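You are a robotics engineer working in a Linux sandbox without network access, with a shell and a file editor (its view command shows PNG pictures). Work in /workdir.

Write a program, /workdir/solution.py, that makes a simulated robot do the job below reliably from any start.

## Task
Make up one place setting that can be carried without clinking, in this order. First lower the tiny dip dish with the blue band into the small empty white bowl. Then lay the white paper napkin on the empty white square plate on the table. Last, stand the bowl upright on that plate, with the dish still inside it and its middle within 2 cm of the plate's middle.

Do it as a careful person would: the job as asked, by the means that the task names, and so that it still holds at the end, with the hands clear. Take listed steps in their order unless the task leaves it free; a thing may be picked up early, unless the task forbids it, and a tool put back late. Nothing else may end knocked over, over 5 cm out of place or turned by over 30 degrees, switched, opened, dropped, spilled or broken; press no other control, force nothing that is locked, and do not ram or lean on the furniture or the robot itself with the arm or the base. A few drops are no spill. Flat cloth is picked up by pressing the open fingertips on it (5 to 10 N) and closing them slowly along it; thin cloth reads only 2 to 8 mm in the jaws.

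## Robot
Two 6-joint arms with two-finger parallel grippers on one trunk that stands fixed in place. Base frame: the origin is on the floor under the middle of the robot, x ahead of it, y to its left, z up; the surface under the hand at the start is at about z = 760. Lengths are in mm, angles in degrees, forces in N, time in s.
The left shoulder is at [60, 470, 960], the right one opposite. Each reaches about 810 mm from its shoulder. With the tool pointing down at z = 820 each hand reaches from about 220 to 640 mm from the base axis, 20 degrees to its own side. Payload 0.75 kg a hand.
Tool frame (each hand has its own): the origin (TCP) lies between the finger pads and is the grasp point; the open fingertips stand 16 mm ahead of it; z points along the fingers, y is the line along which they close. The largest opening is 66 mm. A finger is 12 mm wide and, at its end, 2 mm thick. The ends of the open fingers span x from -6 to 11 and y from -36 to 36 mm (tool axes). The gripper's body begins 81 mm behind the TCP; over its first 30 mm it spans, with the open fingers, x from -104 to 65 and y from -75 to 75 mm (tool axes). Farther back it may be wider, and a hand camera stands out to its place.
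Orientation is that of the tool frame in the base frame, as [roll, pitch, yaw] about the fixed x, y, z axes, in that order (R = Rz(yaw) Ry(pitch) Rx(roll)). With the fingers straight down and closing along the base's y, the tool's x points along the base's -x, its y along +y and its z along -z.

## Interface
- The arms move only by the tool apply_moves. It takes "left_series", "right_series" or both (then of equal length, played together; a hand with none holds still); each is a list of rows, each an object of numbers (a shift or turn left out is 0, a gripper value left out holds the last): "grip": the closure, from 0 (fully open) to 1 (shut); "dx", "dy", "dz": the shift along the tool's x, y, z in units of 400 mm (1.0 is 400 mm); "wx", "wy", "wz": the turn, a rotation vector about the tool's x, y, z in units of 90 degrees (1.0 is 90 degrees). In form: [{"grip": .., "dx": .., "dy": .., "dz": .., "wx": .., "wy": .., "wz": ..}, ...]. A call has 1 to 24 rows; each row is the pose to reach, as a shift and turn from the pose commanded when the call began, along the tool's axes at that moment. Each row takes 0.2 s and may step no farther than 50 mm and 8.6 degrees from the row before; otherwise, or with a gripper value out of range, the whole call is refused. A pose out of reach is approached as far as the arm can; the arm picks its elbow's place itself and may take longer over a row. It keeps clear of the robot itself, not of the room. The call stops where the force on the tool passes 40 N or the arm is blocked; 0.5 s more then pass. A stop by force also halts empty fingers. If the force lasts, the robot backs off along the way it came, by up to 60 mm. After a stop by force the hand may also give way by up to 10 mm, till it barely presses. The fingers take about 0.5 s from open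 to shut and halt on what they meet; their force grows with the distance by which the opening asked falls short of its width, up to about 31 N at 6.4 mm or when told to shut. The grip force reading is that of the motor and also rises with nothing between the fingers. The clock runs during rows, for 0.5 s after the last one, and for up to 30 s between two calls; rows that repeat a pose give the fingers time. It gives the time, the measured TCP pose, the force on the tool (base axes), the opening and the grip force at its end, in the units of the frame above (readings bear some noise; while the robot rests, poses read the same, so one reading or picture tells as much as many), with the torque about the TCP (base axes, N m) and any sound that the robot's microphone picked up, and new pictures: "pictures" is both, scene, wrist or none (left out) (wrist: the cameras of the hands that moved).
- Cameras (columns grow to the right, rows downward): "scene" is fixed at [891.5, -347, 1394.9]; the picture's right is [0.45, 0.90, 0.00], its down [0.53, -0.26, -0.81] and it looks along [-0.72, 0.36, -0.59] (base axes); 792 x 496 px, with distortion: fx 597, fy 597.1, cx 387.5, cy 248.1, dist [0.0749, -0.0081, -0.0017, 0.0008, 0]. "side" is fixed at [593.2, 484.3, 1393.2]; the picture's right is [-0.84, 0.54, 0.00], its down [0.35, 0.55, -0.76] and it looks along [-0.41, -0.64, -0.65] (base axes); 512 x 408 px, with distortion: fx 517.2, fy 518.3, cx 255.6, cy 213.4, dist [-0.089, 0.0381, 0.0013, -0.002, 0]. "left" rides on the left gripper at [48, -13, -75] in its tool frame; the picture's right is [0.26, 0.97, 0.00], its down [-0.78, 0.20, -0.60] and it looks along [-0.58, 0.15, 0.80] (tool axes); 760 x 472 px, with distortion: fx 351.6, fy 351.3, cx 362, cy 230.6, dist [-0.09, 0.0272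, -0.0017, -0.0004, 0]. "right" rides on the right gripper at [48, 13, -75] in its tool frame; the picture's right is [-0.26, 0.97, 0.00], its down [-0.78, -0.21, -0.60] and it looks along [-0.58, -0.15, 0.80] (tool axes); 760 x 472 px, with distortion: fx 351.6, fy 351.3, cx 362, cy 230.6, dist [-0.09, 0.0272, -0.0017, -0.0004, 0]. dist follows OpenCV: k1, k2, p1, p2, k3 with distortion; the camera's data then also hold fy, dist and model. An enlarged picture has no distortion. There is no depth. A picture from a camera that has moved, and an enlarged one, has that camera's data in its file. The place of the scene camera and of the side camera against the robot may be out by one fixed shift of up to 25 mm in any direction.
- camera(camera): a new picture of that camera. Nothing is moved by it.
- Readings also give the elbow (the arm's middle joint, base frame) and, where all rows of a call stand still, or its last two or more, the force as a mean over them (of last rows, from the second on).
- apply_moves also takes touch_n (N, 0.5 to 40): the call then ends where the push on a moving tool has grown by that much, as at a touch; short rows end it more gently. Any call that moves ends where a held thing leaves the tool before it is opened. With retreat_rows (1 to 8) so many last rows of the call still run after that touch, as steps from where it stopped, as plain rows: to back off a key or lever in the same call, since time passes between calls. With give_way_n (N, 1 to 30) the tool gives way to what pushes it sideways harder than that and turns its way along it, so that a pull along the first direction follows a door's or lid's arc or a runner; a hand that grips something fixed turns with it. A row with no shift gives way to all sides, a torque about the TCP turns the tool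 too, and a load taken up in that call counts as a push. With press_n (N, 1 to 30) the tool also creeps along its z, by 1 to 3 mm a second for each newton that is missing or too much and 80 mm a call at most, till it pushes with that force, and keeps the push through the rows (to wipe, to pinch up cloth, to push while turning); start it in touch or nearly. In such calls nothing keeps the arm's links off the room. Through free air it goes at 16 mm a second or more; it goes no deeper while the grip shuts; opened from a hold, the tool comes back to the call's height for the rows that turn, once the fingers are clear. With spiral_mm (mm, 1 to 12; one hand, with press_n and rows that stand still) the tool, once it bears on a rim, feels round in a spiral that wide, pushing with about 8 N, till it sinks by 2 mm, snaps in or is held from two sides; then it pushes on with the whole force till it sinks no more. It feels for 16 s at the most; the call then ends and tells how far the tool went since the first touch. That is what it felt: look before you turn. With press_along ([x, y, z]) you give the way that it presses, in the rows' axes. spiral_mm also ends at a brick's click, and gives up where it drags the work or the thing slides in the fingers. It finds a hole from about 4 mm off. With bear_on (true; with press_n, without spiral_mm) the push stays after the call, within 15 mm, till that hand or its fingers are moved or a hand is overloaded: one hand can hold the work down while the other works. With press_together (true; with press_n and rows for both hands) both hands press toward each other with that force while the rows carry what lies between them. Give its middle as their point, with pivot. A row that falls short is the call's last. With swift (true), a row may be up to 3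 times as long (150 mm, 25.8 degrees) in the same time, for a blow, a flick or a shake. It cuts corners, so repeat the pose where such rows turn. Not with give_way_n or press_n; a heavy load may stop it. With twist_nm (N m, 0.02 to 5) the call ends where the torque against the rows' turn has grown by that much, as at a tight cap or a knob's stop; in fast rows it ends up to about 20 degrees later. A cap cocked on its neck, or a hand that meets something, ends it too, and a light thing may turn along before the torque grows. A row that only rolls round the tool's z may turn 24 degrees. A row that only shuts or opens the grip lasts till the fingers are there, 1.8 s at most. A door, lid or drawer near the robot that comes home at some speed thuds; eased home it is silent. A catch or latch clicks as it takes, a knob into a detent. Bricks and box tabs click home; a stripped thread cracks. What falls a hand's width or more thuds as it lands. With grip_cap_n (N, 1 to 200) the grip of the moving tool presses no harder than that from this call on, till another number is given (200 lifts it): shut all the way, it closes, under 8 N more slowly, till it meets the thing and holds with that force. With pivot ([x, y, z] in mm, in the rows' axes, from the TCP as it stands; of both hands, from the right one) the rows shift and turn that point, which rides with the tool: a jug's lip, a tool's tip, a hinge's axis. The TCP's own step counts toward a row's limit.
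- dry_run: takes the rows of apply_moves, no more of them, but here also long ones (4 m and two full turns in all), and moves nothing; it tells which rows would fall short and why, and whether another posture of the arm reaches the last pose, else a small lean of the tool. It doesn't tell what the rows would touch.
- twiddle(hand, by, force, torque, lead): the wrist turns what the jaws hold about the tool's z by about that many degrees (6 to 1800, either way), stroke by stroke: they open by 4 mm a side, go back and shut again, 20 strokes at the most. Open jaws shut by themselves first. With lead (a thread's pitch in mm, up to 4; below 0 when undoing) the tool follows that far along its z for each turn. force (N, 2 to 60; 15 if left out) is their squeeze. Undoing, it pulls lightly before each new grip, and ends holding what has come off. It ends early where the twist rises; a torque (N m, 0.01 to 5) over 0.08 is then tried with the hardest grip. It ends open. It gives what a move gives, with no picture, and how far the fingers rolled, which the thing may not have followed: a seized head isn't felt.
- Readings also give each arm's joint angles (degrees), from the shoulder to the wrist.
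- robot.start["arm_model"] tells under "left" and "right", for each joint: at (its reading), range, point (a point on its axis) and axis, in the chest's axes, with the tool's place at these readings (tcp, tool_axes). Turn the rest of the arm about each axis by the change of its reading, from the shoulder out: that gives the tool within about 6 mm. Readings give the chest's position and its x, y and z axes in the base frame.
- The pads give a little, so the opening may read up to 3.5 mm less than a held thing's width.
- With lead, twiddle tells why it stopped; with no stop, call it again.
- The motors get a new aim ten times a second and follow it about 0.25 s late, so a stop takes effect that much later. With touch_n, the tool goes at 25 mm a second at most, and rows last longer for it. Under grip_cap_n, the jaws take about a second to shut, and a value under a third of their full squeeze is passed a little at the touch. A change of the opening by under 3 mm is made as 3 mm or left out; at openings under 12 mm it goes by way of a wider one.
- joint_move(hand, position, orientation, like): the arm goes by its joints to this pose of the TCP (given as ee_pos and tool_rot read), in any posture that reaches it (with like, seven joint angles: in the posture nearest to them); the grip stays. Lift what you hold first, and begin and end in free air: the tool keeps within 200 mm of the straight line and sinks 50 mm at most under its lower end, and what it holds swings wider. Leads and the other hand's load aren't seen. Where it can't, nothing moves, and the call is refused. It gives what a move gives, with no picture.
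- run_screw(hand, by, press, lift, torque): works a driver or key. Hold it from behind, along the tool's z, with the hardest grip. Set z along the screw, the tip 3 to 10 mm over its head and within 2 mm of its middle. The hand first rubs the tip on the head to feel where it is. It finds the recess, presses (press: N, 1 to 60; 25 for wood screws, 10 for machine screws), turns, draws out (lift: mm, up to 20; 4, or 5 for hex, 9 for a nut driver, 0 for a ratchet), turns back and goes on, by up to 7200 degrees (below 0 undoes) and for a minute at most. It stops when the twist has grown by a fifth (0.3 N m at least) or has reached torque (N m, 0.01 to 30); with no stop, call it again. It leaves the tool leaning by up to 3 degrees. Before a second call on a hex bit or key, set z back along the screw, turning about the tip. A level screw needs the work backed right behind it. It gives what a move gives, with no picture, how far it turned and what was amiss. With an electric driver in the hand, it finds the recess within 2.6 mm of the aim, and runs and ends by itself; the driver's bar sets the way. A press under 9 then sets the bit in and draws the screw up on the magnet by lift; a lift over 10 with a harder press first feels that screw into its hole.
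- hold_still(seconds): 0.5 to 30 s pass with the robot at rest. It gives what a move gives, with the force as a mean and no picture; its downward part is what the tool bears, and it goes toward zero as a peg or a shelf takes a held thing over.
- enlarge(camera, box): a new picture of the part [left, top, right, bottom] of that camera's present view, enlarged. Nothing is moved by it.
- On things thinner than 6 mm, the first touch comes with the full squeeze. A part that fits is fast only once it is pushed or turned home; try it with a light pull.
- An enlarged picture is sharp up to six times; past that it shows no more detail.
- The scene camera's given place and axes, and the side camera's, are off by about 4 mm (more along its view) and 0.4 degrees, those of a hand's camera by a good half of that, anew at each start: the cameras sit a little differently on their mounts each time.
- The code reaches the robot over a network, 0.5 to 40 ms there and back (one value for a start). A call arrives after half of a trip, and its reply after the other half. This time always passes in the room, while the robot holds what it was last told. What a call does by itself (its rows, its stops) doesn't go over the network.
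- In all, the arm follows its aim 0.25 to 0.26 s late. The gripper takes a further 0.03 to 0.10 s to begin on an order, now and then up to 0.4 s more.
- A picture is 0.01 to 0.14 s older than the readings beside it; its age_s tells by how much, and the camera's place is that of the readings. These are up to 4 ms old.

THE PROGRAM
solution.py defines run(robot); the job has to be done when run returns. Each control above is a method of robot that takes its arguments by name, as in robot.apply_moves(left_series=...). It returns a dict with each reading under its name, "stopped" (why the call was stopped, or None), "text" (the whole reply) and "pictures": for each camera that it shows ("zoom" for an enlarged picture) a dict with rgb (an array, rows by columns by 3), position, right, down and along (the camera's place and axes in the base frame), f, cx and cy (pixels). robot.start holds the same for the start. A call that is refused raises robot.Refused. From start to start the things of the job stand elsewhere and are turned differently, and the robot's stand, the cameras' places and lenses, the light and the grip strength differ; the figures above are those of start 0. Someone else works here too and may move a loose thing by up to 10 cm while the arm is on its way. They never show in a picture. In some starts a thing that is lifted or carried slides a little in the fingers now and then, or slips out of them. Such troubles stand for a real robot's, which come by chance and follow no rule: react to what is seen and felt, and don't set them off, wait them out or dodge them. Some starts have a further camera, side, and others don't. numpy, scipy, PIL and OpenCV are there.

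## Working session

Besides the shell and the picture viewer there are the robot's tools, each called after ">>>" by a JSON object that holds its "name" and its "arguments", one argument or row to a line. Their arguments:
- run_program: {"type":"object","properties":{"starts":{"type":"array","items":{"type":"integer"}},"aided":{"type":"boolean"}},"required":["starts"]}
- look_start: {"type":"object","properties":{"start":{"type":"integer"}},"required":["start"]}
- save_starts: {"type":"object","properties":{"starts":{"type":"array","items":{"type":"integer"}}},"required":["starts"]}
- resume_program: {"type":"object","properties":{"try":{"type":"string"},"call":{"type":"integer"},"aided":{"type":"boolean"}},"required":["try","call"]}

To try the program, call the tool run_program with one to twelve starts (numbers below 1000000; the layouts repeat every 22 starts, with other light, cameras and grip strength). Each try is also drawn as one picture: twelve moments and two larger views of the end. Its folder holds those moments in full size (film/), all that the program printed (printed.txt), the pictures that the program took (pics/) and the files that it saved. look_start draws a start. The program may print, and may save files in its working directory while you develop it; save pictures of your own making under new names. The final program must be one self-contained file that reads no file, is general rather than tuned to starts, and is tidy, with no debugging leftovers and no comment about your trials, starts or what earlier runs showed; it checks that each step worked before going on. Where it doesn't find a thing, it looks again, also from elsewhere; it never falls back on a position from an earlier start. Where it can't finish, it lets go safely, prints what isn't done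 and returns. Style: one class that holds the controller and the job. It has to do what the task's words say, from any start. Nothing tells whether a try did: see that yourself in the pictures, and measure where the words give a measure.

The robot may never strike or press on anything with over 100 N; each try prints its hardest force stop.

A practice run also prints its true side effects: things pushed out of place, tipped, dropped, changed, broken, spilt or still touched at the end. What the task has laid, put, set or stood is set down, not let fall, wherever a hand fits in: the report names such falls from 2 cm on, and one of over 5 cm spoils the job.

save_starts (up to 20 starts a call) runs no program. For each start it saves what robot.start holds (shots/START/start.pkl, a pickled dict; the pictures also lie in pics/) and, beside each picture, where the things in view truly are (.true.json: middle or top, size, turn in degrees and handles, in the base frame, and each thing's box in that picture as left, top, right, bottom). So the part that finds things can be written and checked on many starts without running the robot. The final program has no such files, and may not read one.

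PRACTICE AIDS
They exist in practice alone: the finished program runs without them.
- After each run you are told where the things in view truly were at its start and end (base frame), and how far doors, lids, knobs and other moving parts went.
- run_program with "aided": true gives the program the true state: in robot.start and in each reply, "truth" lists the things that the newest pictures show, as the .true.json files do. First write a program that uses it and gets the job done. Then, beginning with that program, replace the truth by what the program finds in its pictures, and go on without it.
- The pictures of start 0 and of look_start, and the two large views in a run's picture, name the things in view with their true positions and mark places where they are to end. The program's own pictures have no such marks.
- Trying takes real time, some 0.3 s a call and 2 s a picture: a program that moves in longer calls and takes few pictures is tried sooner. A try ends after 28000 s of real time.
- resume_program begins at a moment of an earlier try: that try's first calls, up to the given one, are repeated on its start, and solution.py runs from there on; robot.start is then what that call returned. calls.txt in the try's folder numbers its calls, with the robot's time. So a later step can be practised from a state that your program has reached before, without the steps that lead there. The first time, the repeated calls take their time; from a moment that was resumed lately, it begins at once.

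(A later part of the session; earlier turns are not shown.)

```bash
cd /workdir && wc -l src/*.py && cat src/vision.py
```

```text
   82 src/arm.py
  125 src/arm_old.py
   78 src/dev.py
  614 src/job.py
  340 src/vision.py
  237 src/vision_old.py
 1476 total
import cv2
import numpy as np
from scipy.spatial.transform import Rotation

TABLE = 760.0
UP = np.array([0.0, 0.0, 1.0])

# Height of each thing's rim over its foot, and its largest radius.
HEIGHT = {"dish": 30.0, "bowl": 57.0, "plate": 20.0, "napkin": 1.5}
RADIUS = {"dish": 42.5, "bowl": 54.0, "plate": 106.0, "napkin": 68.0}
# The inner and the outer circle that show as a rim's edges: radius, and depth under the rim's top.
RINGS = {"dish": ((40.6, 0.0), (42.4, 1.2)), "bowl": ((50.9, 0.2), (53.9, 0.2))}
NAPKIN_HALF = 48.5
PLATE_DEPTH = 10.5


def turn(vector):
    """Rotation matrix of a rotation vector in degrees."""
    return Rotation.from_rotvec(vector, degrees=True).as_matrix()


def turn_vector(matrix):
    return Rotation.from_matrix(matrix).as_rotvec(degrees=True)


def unit(vector):
    return vector / (np.linalg.norm(vector, axis=-1, keepdims=True) + 1e-12)


def level(vector):
    return np.array([vector[0], vector[1], 0.0])


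def apart(a, b):
    return float(np.linalg.norm(level(a - b)))


def project(cam, points):
    """Pixels of points in the base frame; far outside for those not ahead."""
    rel = np.atleast_2d(points) - cam["position"]
    depth = np.maximum(rel @ cam["along"], 1e-3)
    x, y = rel @ cam["right"] / depth, rel @ cam["down"] / depth
    k1, k2, p1, p2 = cam.get("dist", np.zeros(5))[:4]
    r2 = np.minimum(x * x + y * y, 2.0)
    gain = 1 + k1 * r2 + k2 * r2 * r2
    u = x * gain + 2 * p1 * x * y + p2 * (r2 + 2 * x * x)
    v = y * gain + 2 * p2 * x * y + p1 * (r2 + 2 * y * y)
    pixels = np.c_[cam["f"] * u + cam["cx"], cam.get("fy", cam["f"]) * v + cam["cy"]]
    return np.clip(pixels, -2e4, 2e4)


def rays(cam, pixels):
    """Directions in the base frame of the sight lines through pixels."""
    matrix = np.array([[cam["f"], 0, cam["cx"]], [0, cam.get("fy", cam["f"]), cam["cy"]], [0, 0, 1]])
    flat = cv2.undistortPoints(np.asarray(pixels, float).reshape(-1, 1, 2), matrix,
                               np.asarray(cam.get("dist", np.zeros(5)), float))[:, 0]
    return cam["along"] + flat[:, :1] * cam["right"] + flat[:, 1:] * cam["down"]


def onto_level(cam, pixels, z):
    way = rays(cam, pixels)
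    return cam["position"] + way * ((z - cam["position"][2]) / np.minimum(way[:, 2:], -1e-3))


def sample(image, pixels):
    pixels = pixels.astype(np.float32)
    return cv2.remap(image, pixels[..., 0], pixels[..., 1], cv2.INTER_LINEAR, borderMode=cv2.BORDER_REPLICATE)


def prepare(cam):
    """Adds to a picture its gradients, noise level and the mask of usable pixels."""
    cam = dict(cam)
    image = cv2.GaussianBlur(cam["rgb"].astype(np.float32), (0, 0), 0.9)
    cam["smooth"] = image
    cam["gx"] = cv2.Scharr(image, -1, 1, 0) / 32
    cam["gy"] = cv2.Scharr(image, -1, 0, 1) / 32
    cam["floor"] = 0.8 + 1.8 * float(np.median(np.hypot(cam["gx"].mean(2), cam["gy"].mean(2))))
    cam["white"] = float(np.percentile(image.mean(2), 90))
    free = np.zeros(image.shape[:2], np.uint8)
    free[3:-3, 3:-3] = 1
    cam["free"] = free
    return cam


def hide(cam, solids):
    """The picture without what lies behind convex sets of points."""
    cam = {key: value for key, value in cam.items() if key != "edges"}
    cam["free"] = cam["free"].copy()
    for solid in solids:
        cv2.fillConvexPoly(cam["free"], cv2.convexHull(project(cam, solid).astype(np.int32)), 0)
    return cam


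def usable(cam, pixels):
    rows, cols = cam["free"].shape
    u, v = np.round(pixels).astype(int).T
    return cam["free"][np.clip(v, 0, rows - 1), np.clip(u, 0, cols - 1)] > 0


def outline(kind, count):
    """Rings of points on a thing's edges about its rim's middle, and their outward normals."""
    angle = (np.arange(count) + 0.5) * 2 * np.pi / count
    out = np.c_[np.cos(angle), np.sin(angle), np.zeros(count)]
    if kind in RINGS:
        return [out * radius - UP * depth for radius, depth in RINGS[kind]], out
    if kind == "plate":
        waves = np.cos(np.outer(angle, [4, 8, 12, 16])) @ [-0.051, 0.012, -0.0044, 0.002]
        points = out * (98.7 * (1 + waves))[:, None]
        return [points], unit(np.cross(np.roll(points, -1, 0) - np.roll(points, 1, 0), UP))
    side = np.round(angle / (np.pi / 2)) * np.pi / 2
    normals = np.c_[np.cos(side), np.sin(side), np.zeros(count)]
    return [NAPKIN_HALF * (normals + np.cross(UP, normals) * ((angle - side) / (np.pi / 4))[:, None])], normals


def edge_points(cam):
    """Sharp edges of a picture: pixels, unit normals and weights."""
    if "edges" not in cam:
        gx, gy = cam["gx"], cam["gy"]
        xx, yy, xy = (gx * gx).mean(2), (gy * gy).mean(2), (gx * gy).mean(2)
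        size = np.sqrt(xx + yy)
        broad = np.hypot(cv2.GaussianBlur(gx.mean(2), (0, 0), 3), cv2.GaussianBlur(gy.mean(2), (0, 0), 3))
        sharp = size - broad
        v, u = np.nonzero((sharp > 0.5 * cam["floor"]) & (cam["free"] > 0))
        angle = 0.5 * np.arctan2(2 * xy[v, u], xx[v, u] - yy[v, u])
        pixels, normals = np.c_[u, v].astype(float), np.c_[np.cos(angle), np.sin(angle)]
        ahead, behind = (size[tuple(np.round(pixels + sign * normals).astype(int).T[::-1])] for sign in (1, -1))
        keep = (size[v, u] >= ahead) & (size[v, u] >= behind)
        strength = sharp[v, u][keep] ** 2
        cam["edges"] = pixels[keep], normals[keep], strength / (strength + cam["floor"] ** 2)
    return cam["edges"]


def candidates(cam, kind, guess, reach, scales, most=5):
    """Likely rim middles and turns within reach of a guess, by votes of the edges seen from above."""
    cell = 2.0
    blur = {"dish": 1.0, "bowl": 1.1, "plate": 1.5, "napkin": 1.7}[kind]
    pad = int(RADIUS[kind] * max(scales) / cell) + 3
    half = int(reach / cell) + pad
    pixels, normals, weights = edge_points(cam)
    here = onto_level(cam, pixels, guess[2])
    step = (onto_level(cam, pixels + normals[:, ::-1] * [-1, 1], guess[2]) - here)[:, :2] / cell
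    index = np.round((here[:, :2] - guess[:2]) / cell).astype(int) + half
    length = np.linalg.norm(step, axis=1)
    keep = ((index >= 0) & (index <= 2 * half)).all(1) & (length < 4)
    angle = 2 * np.arctan2(step[keep, 0], -step[keep, 1])
    field = np.zeros((2 * half + 1, 2 * half + 1, 2), np.float32)
    np.add.at(field, (index[keep, 1], index[keep, 0]),
              np.c_[np.cos(angle), np.sin(angle)] * (weights * length)[keep, None])
    field = cv2.GaussianBlur(field, (0, 0), blur) * blur * 2.5
    field /= np.maximum(1.0, np.linalg.norm(field, axis=2, keepdims=True))
    rings, outward = outline(kind, 120)
    points = np.mean(rings, axis=0)
    best = np.full((2 * (half - pad) + 1,) * 2, -1.0, np.float32)
    choice = np.zeros(best.shape + (2,))
    for scale in scales:
        for yaw in (0,) if kind in RINGS else range(0, 90, 6):
            spin = turn(UP * yaw)
            at = np.round(points @ spin.T * scale / cell).astype(int) + pad
            angle = 2 * (np.arctan2(outward[:, 1], outward[:, 0]) + np.radians(yaw))
            template = np.zeros((2 * pad + 1, 2 * pad + 1, 2), np.float32)
            np.add.at(template, (at[:, 1], at[:, 0]), np.c_[np.cos(angle), np.sin(angle)] / len(points))
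            votes = cv2.matchTemplate(field, template, cv2.TM_CCORR)
            choice[votes > best] = scale, yaw
            best = np.maximum(best, votes)
    found = []
    for _ in range(most):
        row, col = np.unravel_index(np.argmax(best), best.shape)
        if best[row, col] < 0.08:
            break
        scale, yaw = choice[row, col]
        middle = guess + cell * np.array([col - half + pad, row - half + pad, 0])
        found.append((cam["position"] + (middle - cam["position"]) / scale, turn(UP * yaw)))
        cv2.circle(best, (int(col), int(row)), 5, -1.0, -1)
    return found


def edge_offsets(cam, kind, pixels, normals, span):
    """For each place on an outline, how far along its normal the best edge lies, and how clear that is.

    pixels holds one row of places for each ring; the rings of a rim are looked for together.
    """
    steps = np.linspace(-2 * span - 1, 2 * span + 1, 41)
    line = (pixels[:, :, None] + normals[:, None] * steps[:, None]).reshape(-1, len(steps), 2)
    gx, gy = (sample(cam[key], line).reshape(*pixels.shape[:2], len(steps), 3) for key in ("gx", "gy"))
    nx, ny = normals[:, :1, None], normals[:, 1:, None]
    across, along = gx * nx + gy * ny, gy * nx - gx * ny
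    strength = np.sqrt((across ** 2).mean(3)) - 2 * np.sqrt((along ** 2).mean(3))
    if kind == "dish":
        # Into the blue band red falls most, and out of it red gains most or all colours fall.
        strength[0] = np.minimum(strength[0], np.maximum(across[0, ..., 2], 0) - across[0, ..., 0])
        strength[1] *= np.where(across[1, ..., 0] > across[1, ..., 2], 0.7, 0.1)
    if kind == "bowl":
        # The rim's top is lighter than the wall inside it, and mostly than what lies outside.
        strength[0] *= across[0].mean(2) > 0
        strength[1] *= np.where(across[1].mean(2) < 0, 1.0, 0.4)
    strength = np.maximum(strength, 0)
    total = (strength / (strength + 2 * cam["floor"])).sum(0)
    peak = np.zeros(total.shape, bool)
    peak[:, 1:-1] = (total[:, 1:-1] >= total[:, :-2]) & (total[:, 1:-1] > total[:, 2:])
    merit = peak * total * np.exp(-0.5 * (steps / span) ** 2)
    each, pick = np.arange(len(merit)), np.clip(merit.argmax(1), 1, len(steps) - 2)
    low, top, high = (total[each, pick + k] for k in (-1, 0, 1))
    shift = np.clip(0.5 * (high - low) / np.maximum(2 * top - low - high, 1e-6), -0.5, 0.5)
    power = (strength[:, each, pick] ** 2).sum(0)
    return steps[pick] + shift * (steps[1] - steps[0]), (merit.max(1) > 0) * power / (power + cam["floor"] ** 2)


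def fit(cam, kind, middle, axes, slack, tilt_slack, span=3.0):
    """Fits a thing's outline to a picture. slack (mm) and tilt_slack (degrees) bound the trust in the guess."""
    rings, outward = outline(kind, 96)
    points, tangents = rings[0], np.cross(UP, outward)
    per_mm = cam["f"] / np.linalg.norm(middle - cam["position"])
    rough = max(0.7, per_mm * (2.5 if kind == "napkin" else 0.4))
    trust = 1 / np.r_[np.broadcast_to(slack, 3), np.broadcast_to(tilt_slack, 2), 1e-3 if kind in RINGS else 20]

    def frame(state):
        return axes @ turn([state[3], state[4], 0]) @ turn(UP * state[5])

    def seen_at(state, local=points):
        return project(cam, middle + axes @ state[:3] + local @ frame(state).T)

    state = np.zeros(6)
    for width in np.maximum(span * per_mm * np.array([1, 1, 0.7, 0.5, 0.35, 0.25, 0.2, 0.2]), 1.3 * rough):
        pixels = seen_at(state)
        normals = unit(seen_at(state, points + tangents) - pixels)[:, ::-1] * [-1, 1]
        normals *= np.sign(((seen_at(state, points + outward) - pixels) * normals).sum(1))[:, None]
        shown = usable(cam, pixels)
        offsets, clear = edge_offsets(cam, kind, np.array([seen_at(state, ring) for ring in rings]), normals, width)
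        slopes = np.stack([((seen_at(state + 0.1 * e) - pixels) * normals).sum(1) / 0.1 for e in np.eye(6)], 1)
        change = np.zeros(6)
        for _ in range(3):
            miss = offsets - slopes @ change
            weight = shown * clear / (1 + (miss / (0.6 * width)) ** 2) / (3 * rough) ** 2
            normal = slopes.T @ (slopes * weight[:, None]) + np.diag(trust ** 2)
            change = np.linalg.solve(normal, slopes.T @ (weight * offsets) - trust ** 2 * state)
        state = state + change
    hits = shown * clear * np.exp(-0.5 * ((offsets - slopes @ change) / rough) ** 2)
    return {"kind": kind, "middle": middle + axes @ state[:3], "axes": frame(state), "shown": shown.mean(),
            "score": hits.sum() / max(shown.sum(), 0.45 * len(shown)),
            "spread": np.sqrt(np.diag(np.linalg.inv(normal))), "pixels": pixels, "hits": hits}


def tint(colours):
    """How much bluer than red colours are."""
    return (colours[..., 2] - colours[..., 0]) / (colours[..., 2] + colours[..., 0] + 20)


def blueness(cam, thing):
    """How much bluer the outer edge of a round thing is than its inside, in its bluer third."""
    angle = np.linspace(0, 2 * np.pi, 48, endpoint=False)
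    out = np.c_[np.cos(angle), np.sin(angle), 0 * angle] @ thing["axes"].T
    radius = RADIUS[thing["kind"]]
    pixels = np.stack([project(cam, thing["middle"] + out * (radius + d)) for d in (-12, -2, -1, 0, 1, 2.5)], 1)
    blue = tint(sample(cam["smooth"], pixels))
    gain = (blue[:, 1:].max(1) - blue[:, 0])[usable(cam, pixels[:, 2])]
    return float(np.percentile(gain, 80)) if len(gain) else 0.0


def finger_solids(position, axes, opening):
    """Convex point sets, a little oversize, that hold the two fingers."""
    sections = ((17.5, -8, 7.5, 4), (-20, -17, 15, 15), (-42, -24, 22, 30), (-70, -30, 26, 60))
    return [np.array([[x, sign * (opening / 2 + y), z] for z, back, front, thick in sections
                      for x in (back, front) for y in (-1.5, thick)]) @ axes.T + position for sign in (1, -1)]


def vessel_solid(vessel):
    """A convex point set, a little oversize, that holds a dish or a bowl."""
    out = outline(vessel["kind"], 24)[1] * (RADIUS[vessel["kind"]] + 3)
    depth = UP * HEIGHT[vessel["kind"]]
    points = np.vstack([out + UP * 2, 0.85 * out - 0.6 * depth, 0.55 * out - depth])
    return vessel["middle"] + points @ vessel["axes"].T


def inside(cam, thing, low, high):
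    """Colours of a thing's face between two shares of its outline, and the share of sharp edges there."""
    ring = outline(thing["kind"], 40)[0][-1]
    depth = 0.4 * HEIGHT[thing["kind"]] * (thing["kind"] == "plate")
    points = np.vstack([ring * share - UP * depth for share in np.linspace(low, high, 6)])
    pixels = project(cam, thing["middle"] + points @ thing["axes"].T)
    pixels = pixels[usable(cam, pixels)][None]
    if pixels.shape[1] < 10:
        return np.zeros((1, 3)), 1.0
    slope = np.hypot(sample(cam["gx"], pixels).mean(2), sample(cam["gy"], pixels).mean(2))
    return sample(cam["smooth"], pixels)[0], float((slope > 2.5 * cam["floor"]).mean())


def belief(cam, thing, empty=True):
    """How well a fitted outline and what lies inside it agree with the looks of its kind, from 0 to 1."""
    colours, busy = inside(cam, thing, 0.15, 0.75)
    grey = colours.mean(1)
    merit = thing["score"] * min(1.0, np.median(grey) / (0.65 * cam["white"])) ** 2
    if empty:
        merit *= (1 - busy) ** 2
    if thing["kind"] == "dish":
        merit *= np.clip(blueness(cam, thing) / 0.06, 0.3, 1)
    if thing["kind"] == "plate" and empty:
        merit *= np.clip(2 - np.ptp(np.percentile(tint(colours), [10, 90])) / 0.035, 0.3, 1)
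    if thing["kind"] == "napkin":
        weakest_side = np.roll(thing["hits"], 12).reshape(4, -1).mean(1).min()
        shading = np.ptp(np.percentile(grey, [10, 90])) / (np.median(grey) + 10)
        merit *= min(1.0, 0.5 + 1.5 * weakest_side) * np.clip(1.6 - shading / 0.25, 0.3, 1)
    return float(merit)


def spot(cam, kind, guess, reach, empty=True, tilt_slack=4.0, scales=(0.88, 0.92, 0.96, 1, 1.04, 1.08, 1.12)):
    """The things of a kind that a picture may show within reach of a guess, the likeliest first."""
    things = [fit(cam, kind, middle, axes, 20, tilt_slack)
              for middle, axes in candidates(cam, kind, guess, reach, scales)]
    for thing in things:
        thing["belief"] = belief(cam, thing, empty)
    return sorted(things, key=lambda thing: -thing["belief"])


def dish_inside(cam, bowl):
    """The dish that a picture shows in a bowl, or None."""
    leans = [np.zeros(3)] + [turn(UP * way) @ [14, 0, 0] for way in range(0, 360, 60)]
    dishes = [fit(cam, "dish", bowl["middle"] - UP * 13, turn(lean) @ bowl["axes"], 5, 10, span=4) for lean in leans]
    dish = max(dishes, key=lambda thing: thing["score"])
    return dish if dish["score"] > 0.4 and blueness(cam, dish) > 0.04 and apart(dish["middle"], bowl["middle"]) < 20 else None


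def paper_on(cam, plate):
    """The middle of what is warmer in colour than the plate's glaze, and its size as a share of the napkin's."""
    cell = 2.0
    grid = np.stack(np.meshgrid(*[np.arange(-110, 111, cell)] * 2, [0.0]), -1).reshape(-1, 3)
    ring = outline("plate", 360)[0][0]
    share = np.linalg.norm(grid, axis=1) / np.linalg.norm(ring, axis=1)[
        np.degrees(np.arctan2(grid[:, 1], grid[:, 0])).astype(int)]
    points = plate["middle"] + (grid - np.outer(np.clip(2 - 2 * share, 0, 1), UP * PLATE_DEPTH)) @ plate["axes"].T
    pixels = project(cam, points)
    blue = tint(sample(cv2.GaussianBlur(cam["smooth"], (0, 0), 1.5), pixels[None])[0])
    face = usable(cam, pixels) & (share < 0.94)
    glaze = np.percentile(blue[face & (share > 0.8)], 60)
    side = int(np.sqrt(len(grid)))
    paper = (face & (blue < glaze - 0.025)).reshape(side, side).astype(np.uint8)
    count, labels = cv2.connectedComponents(cv2.morphologyEx(paper, cv2.MORPH_OPEN, np.ones((5, 5), np.uint8)))
    if count < 2:
        return plate["middle"], 0.0
    patch = labels.ravel() == 1 + np.argmax(np.bincount(labels.ravel())[1:])
    return points[patch].mean(0), patch.sum() * (cell / 2 / NAPKIN_HALF) ** 2
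```

```bash
cd /workdir && cat src/arm.py && cat src/dev.py && cat tools/mk tools/lg
```

```text
SHOULDER = {"left": np.array([60.0, 470.0, 960.0]), "right": np.array([60.0, -470.0, 960.0])}
# The way along the tool's y in which its camera sees best.
CAMERA_SIDE = {"left": 1.0, "right": -1.0}
FULL_OPENING = 66.0
FINGERTIP = 16.0
WRIST_TO_TCP = 200.0
WRIST_REACH = 585.0
ROW_KEYS = ("dx", "dy", "dz", "wx", "wy", "wz")
# First guesses, in degrees, of how far each joint sags and how far friction holds it back.
SAG = (0.1, -0.25, 0.0, -0.12, 0.0, 0.05, 0.0)
FRICTION = (0.2, 1.05, 0.0, 0.5, 0.1, 0.33, 0.2)


def lean_of(axes):
    """How far a thing's upright is from the vertical, in degrees."""
    return float(np.degrees(np.arccos(np.clip(axes[2, 2], -1, 1))))


def swing(start, end):
    """The smallest rotation that takes one unit vector to another."""
    axis = np.cross(start, end)
    return turn(unit(axis) * np.degrees(np.arctan2(np.linalg.norm(axis), start @ end)))


def twist(start, end):
    """Shift and turn from one pose to another, in base axes."""
    return np.r_[end[0] - start[0], turn_vector(end[1] @ start[1].T)]


def moved(pose, change):
    return pose[0] + change[:3], turn(change[3:]) @ pose[1]


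def tool_axes(hand, heading, tilt):
    """Fingers down, closing along a heading and pointing that way by tilt."""
    z = heading * np.sin(np.radians(tilt)) - UP * np.cos(np.radians(tilt))
    y = CAMERA_SIDE[hand] * unit(heading - z * (heading @ z))
    return np.c_[np.cross(y, z), y, z]


def unrolled(hand, position, z):
    """Tool axes with the fingers along z and the wrist's last joint in the middle of its range."""
    x = -unit(level(position - SHOULDER[hand]))
    return swing(-UP, z) @ np.c_[x, np.cross(-UP, x), -UP]


def path(hand, start, end, step):
    """Poses along a straight line; the wrist rolls the way that keeps it within its range."""
    first, last = (turn_vector(unrolled(hand, p, axes[:, 2]).T @ axes)[2] for p, axes in (start, end))
    change = twist(start, end)
    count = int(max(np.linalg.norm(change[:3]) / step,
                    max(np.linalg.norm(change[3:]), abs(last - first)) / min(7.5, 1 + step / 4))) + 1
    poses = []
    for share in np.arange(1, count + 1) / count:
        position = start[0] + change[:3] * share
        z = unit(start[1][:, 2] * (1 - share) + end[1][:, 2] * share)
        poses.append((position, unrolled(hand, position, z) @ turn(UP * (first + (last - first) * share))))
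    return poses


def jacobian(model, joints):
    """The tool's shift and turn for a degree of each joint."""
    frame, shift, lines = np.eye(3), np.zeros(3), []
    for axis, point, change in zip(np.array(model["axis"]), np.array(model["point"]), joints - model["at"]):
        lines.append((frame @ axis, frame @ point + shift))
        spin = turn(axis * change)
        frame, shift = frame @ spin, shift + frame @ (point - spin @ point)
    tcp = frame @ model["tcp"] + shift
    return np.array([np.r_[np.radians(np.cross(axis, tcp - point)), axis] for axis, point in lines]).T


def joint_change(matrix, change):
    return np.linalg.solve(matrix.T @ matrix + 1e-3 * np.eye(matrix.shape[1]), matrix.T @ change)


def within_reach(hand, position, axes):
    """The position, drawn towards the shoulder as far as the arm's length demands."""
    wrist = position - axes[:, 2] * WRIST_TO_TCP - SHOULDER[hand]
    excess = np.linalg.norm(wrist[:2]) - np.sqrt(max(WRIST_REACH ** 2 - wrist[2] ** 2, 0))
    return position - unit(level(wrist)) * max(excess, 0)


import pickle, time, functools
np.set_printoptions(precision=1,suppress=True,linewidth=220)
NM={'dish':'dip dish','bowl':'small bowl','plate':'plate at the table edge','napkin':'paper napkin'}
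LOG=open('log.txt','w')
def log(*a): print(*a,file=LOG,flush=True)
class Spy:
    def __init__(s,robot):
        s.r=robot; s.start=robot.start; s.Refused=robot.Refused; s.truth={}; s.upd(robot.start); s.n=0; s.t=0
    def upd(s,rep):
        for t in rep.get('truth') or []: s.truth[t['name']]=t
    def __getattr__(s,name):
        def call(**kw):
            rep=getattr(s.r,name)(**kw); s.upd(rep); s.n+=1; s.t=rep.get('t',s.t)
            if rep.get('stopped') and 'as much as was asked' not in rep['stopped']: log('   STOP',s.n,rep['stopped'][:150])
            for l in rep['text'].split('\n'):
                if 'sound' in l or 'heard' in l or 'microphone' in l: log('   SOUND',s.n,l[:120])
            return rep
        return call
    def tr(s,k):
        t=s.truth.get(NM[k])
        if not t: return ''
        if k=='napkin': return f"T:{np.array(t['centre']).astype(int)} top {t.get('top_z')} open {t.get('lies_open')}"
        return f"T:{k} {np.array(t['centre']).astype(int)} tilt {t.get('tilt')}"
COUNT=[0]; CUR=[None]
def keep(cam,tag,*things):
    COUNT[0]+=1; name='%02d_%s'%(COUNT[0],tag); s=CUR[0]
    im=cam['rgb'][:,:,::-1].copy()
    for f in things:
        for p,h,u in zip(f['pixels'],f['hits'],usable(cam,f['pixels'])):
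            if u: cv2.circle(im,(int(p[0]*8),int(p[1]*8)),10,(0,int(255*h),int(255*(1-h))),-1,cv2.LINE_AA,3)
    cv2.imwrite(name+'.jpg',im)
    c={k:v for k,v in cam.items() if k not in('smooth','gx','gy','edges','free','rgb')}
    pickle.dump(dict(cam=c,png=cv2.imencode('.jpg',cam['rgb'],[1,97])[1],free=np.packbits(cam['free']),truth=dict(s.robot.truth),things=[{k:v for k,v in t.items() if k!='cam'} for t in things],pose=s.pose(),opening=s.opening(),hand=s.hand,place=dict(s.place)),open(name+'.pkl','wb'))
    return name
FITS=[]
_fit=fit
def fit(cam,*a,**k):
    f=_fit(cam,*a,**k); FITS.append((cam,f)); return f
def flush():
    groups={}
    for cam,f in FITS: groups.setdefault((id(cam['rgb']),f['kind']),[]).append((cam,f))
    FITS.clear()
    for (_,kind),g in groups.items():
        cam,f=max(g,key=lambda cf:cf[1].get('belief',cf[1]['score'])); s=CUR[0]
        name=keep(cam,cam.get('name','h')+'_'+kind,f)
        log(f"   {name} b{f.get('belief',0):.2f} s{f['score']:.2f} v{f['shown']:.2f}",f['middle'],'lean %.1f'%lean_of(f['axes']),s.robot.tr(kind))
_paper=paper_on
def paper_on(cam,plate):
    r=_paper(cam,plate); log('   paper',r[0]-plate['middle'],'size %.2f'%r[1],CUR[0].robot.tr('napkin'),CUR[0].robot.tr('plate')); return r
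class Dev(PlaceSetting):
    def picture(s,name=None):
        flush(); cam=PlaceSetting.picture(s,name); cam['name']=name or s.hand[0]; return cam
    def play(s,*a,**k):
        flush(); return PlaceSetting.play(s,*a,**k)
def traced(name):
    inner=getattr(PlaceSetting,name)
    def call(s,*a,**k):
        flush(); arg=' '.join(x if isinstance(x,str) else x['kind'] if isinstance(x,dict) else str(x) if isinstance(x,Setback) else '' for x in a)
        if name in('nest_dish','lay_napkin','stand_bowl','recover','set_aside','take','take_napkin','lower_dish','spread','survey','release'): log(f'[{s.robot.n} t{s.robot.t:.0f}] {s.hand} {name} {arg}')
        r=inner(s,*a,**k)
        if name in('touch_down','rim_in_fingers'): log('   ',name,np.array(r,float),'w',s.opening())
        if name=='look_at_held': log('    held',s.held['middle'],100*s.held['upright'],'gf',s.readings[s.hand+'_gripper_force'])
        if name=='has_moved' and r: flush(); log('    MOVED',arg,s.place[a[0]])
        if name=='take_napkin': log('    napkin w',s.opening())
        if name=='survey': flush(); log('   ',s.place)
        return r
    setattr(Dev,name,call)
for n in('nest_dish','lay_napkin','stand_bowl','recover','set_aside','take','take_napkin','lower_dish','spread','survey','release','touch_down','rim_in_fingers','look_at_held','has_moved'): traced(n)
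def run(robot):
    s=CUR[0]=Dev(Spy(robot)); t=time.time()
    s.run(); flush(); log('END',s.done,s.robot.t,'real %.0f'%(time.time()-t))
    if 'plate' in s.place:
        cam=robot.start['pictures']['scene']; p=s.place['plate']; u,v=project(cam,p)[0]; w=150*cam['f']/np.linalg.norm(cam['position']-p); H,W=cam['rgb'].shape[:2]
        cv2.imwrite('end.jpg',s.robot.enlarge(camera='scene',box=[int(max(0,u-w)),int(max(0,v-w*.7)),int(min(W-1,u+w)),int(min(H-1,v+w*.6))])['pictures']['zoom']['rgb'][:,:,::-1])
        log('FINAL',*[s.robot.tr(k) for k in NM])
    s.hand='left'; s.move(np.array([260,120,1080.]),tool_axes('left',np.array([0,-1.,0]),-20))
#!/bin/bash
cd /workdir
if [ "$1" = final ]; then cat src/vision.py src/arm.py src/job.py > solution.py; else cat src/vision.py src/arm.py src/job.py src/dev.py > solution.py; fi
python3 -m py_compile solution.py && (python3 -m pyflakes solution.py 2>/dev/null; true)
#!/bin/bash
sed -e 's/spread.*//' -e 's/  */ /g' -e 's/\[ /[/g' -e 's/\.0\([],]\)/\1/g' -e 's/; the commanded pose.*//' -e 's/the force on the tool changed by as much as was asked/touch/' "$@" | cut -c1-210
```

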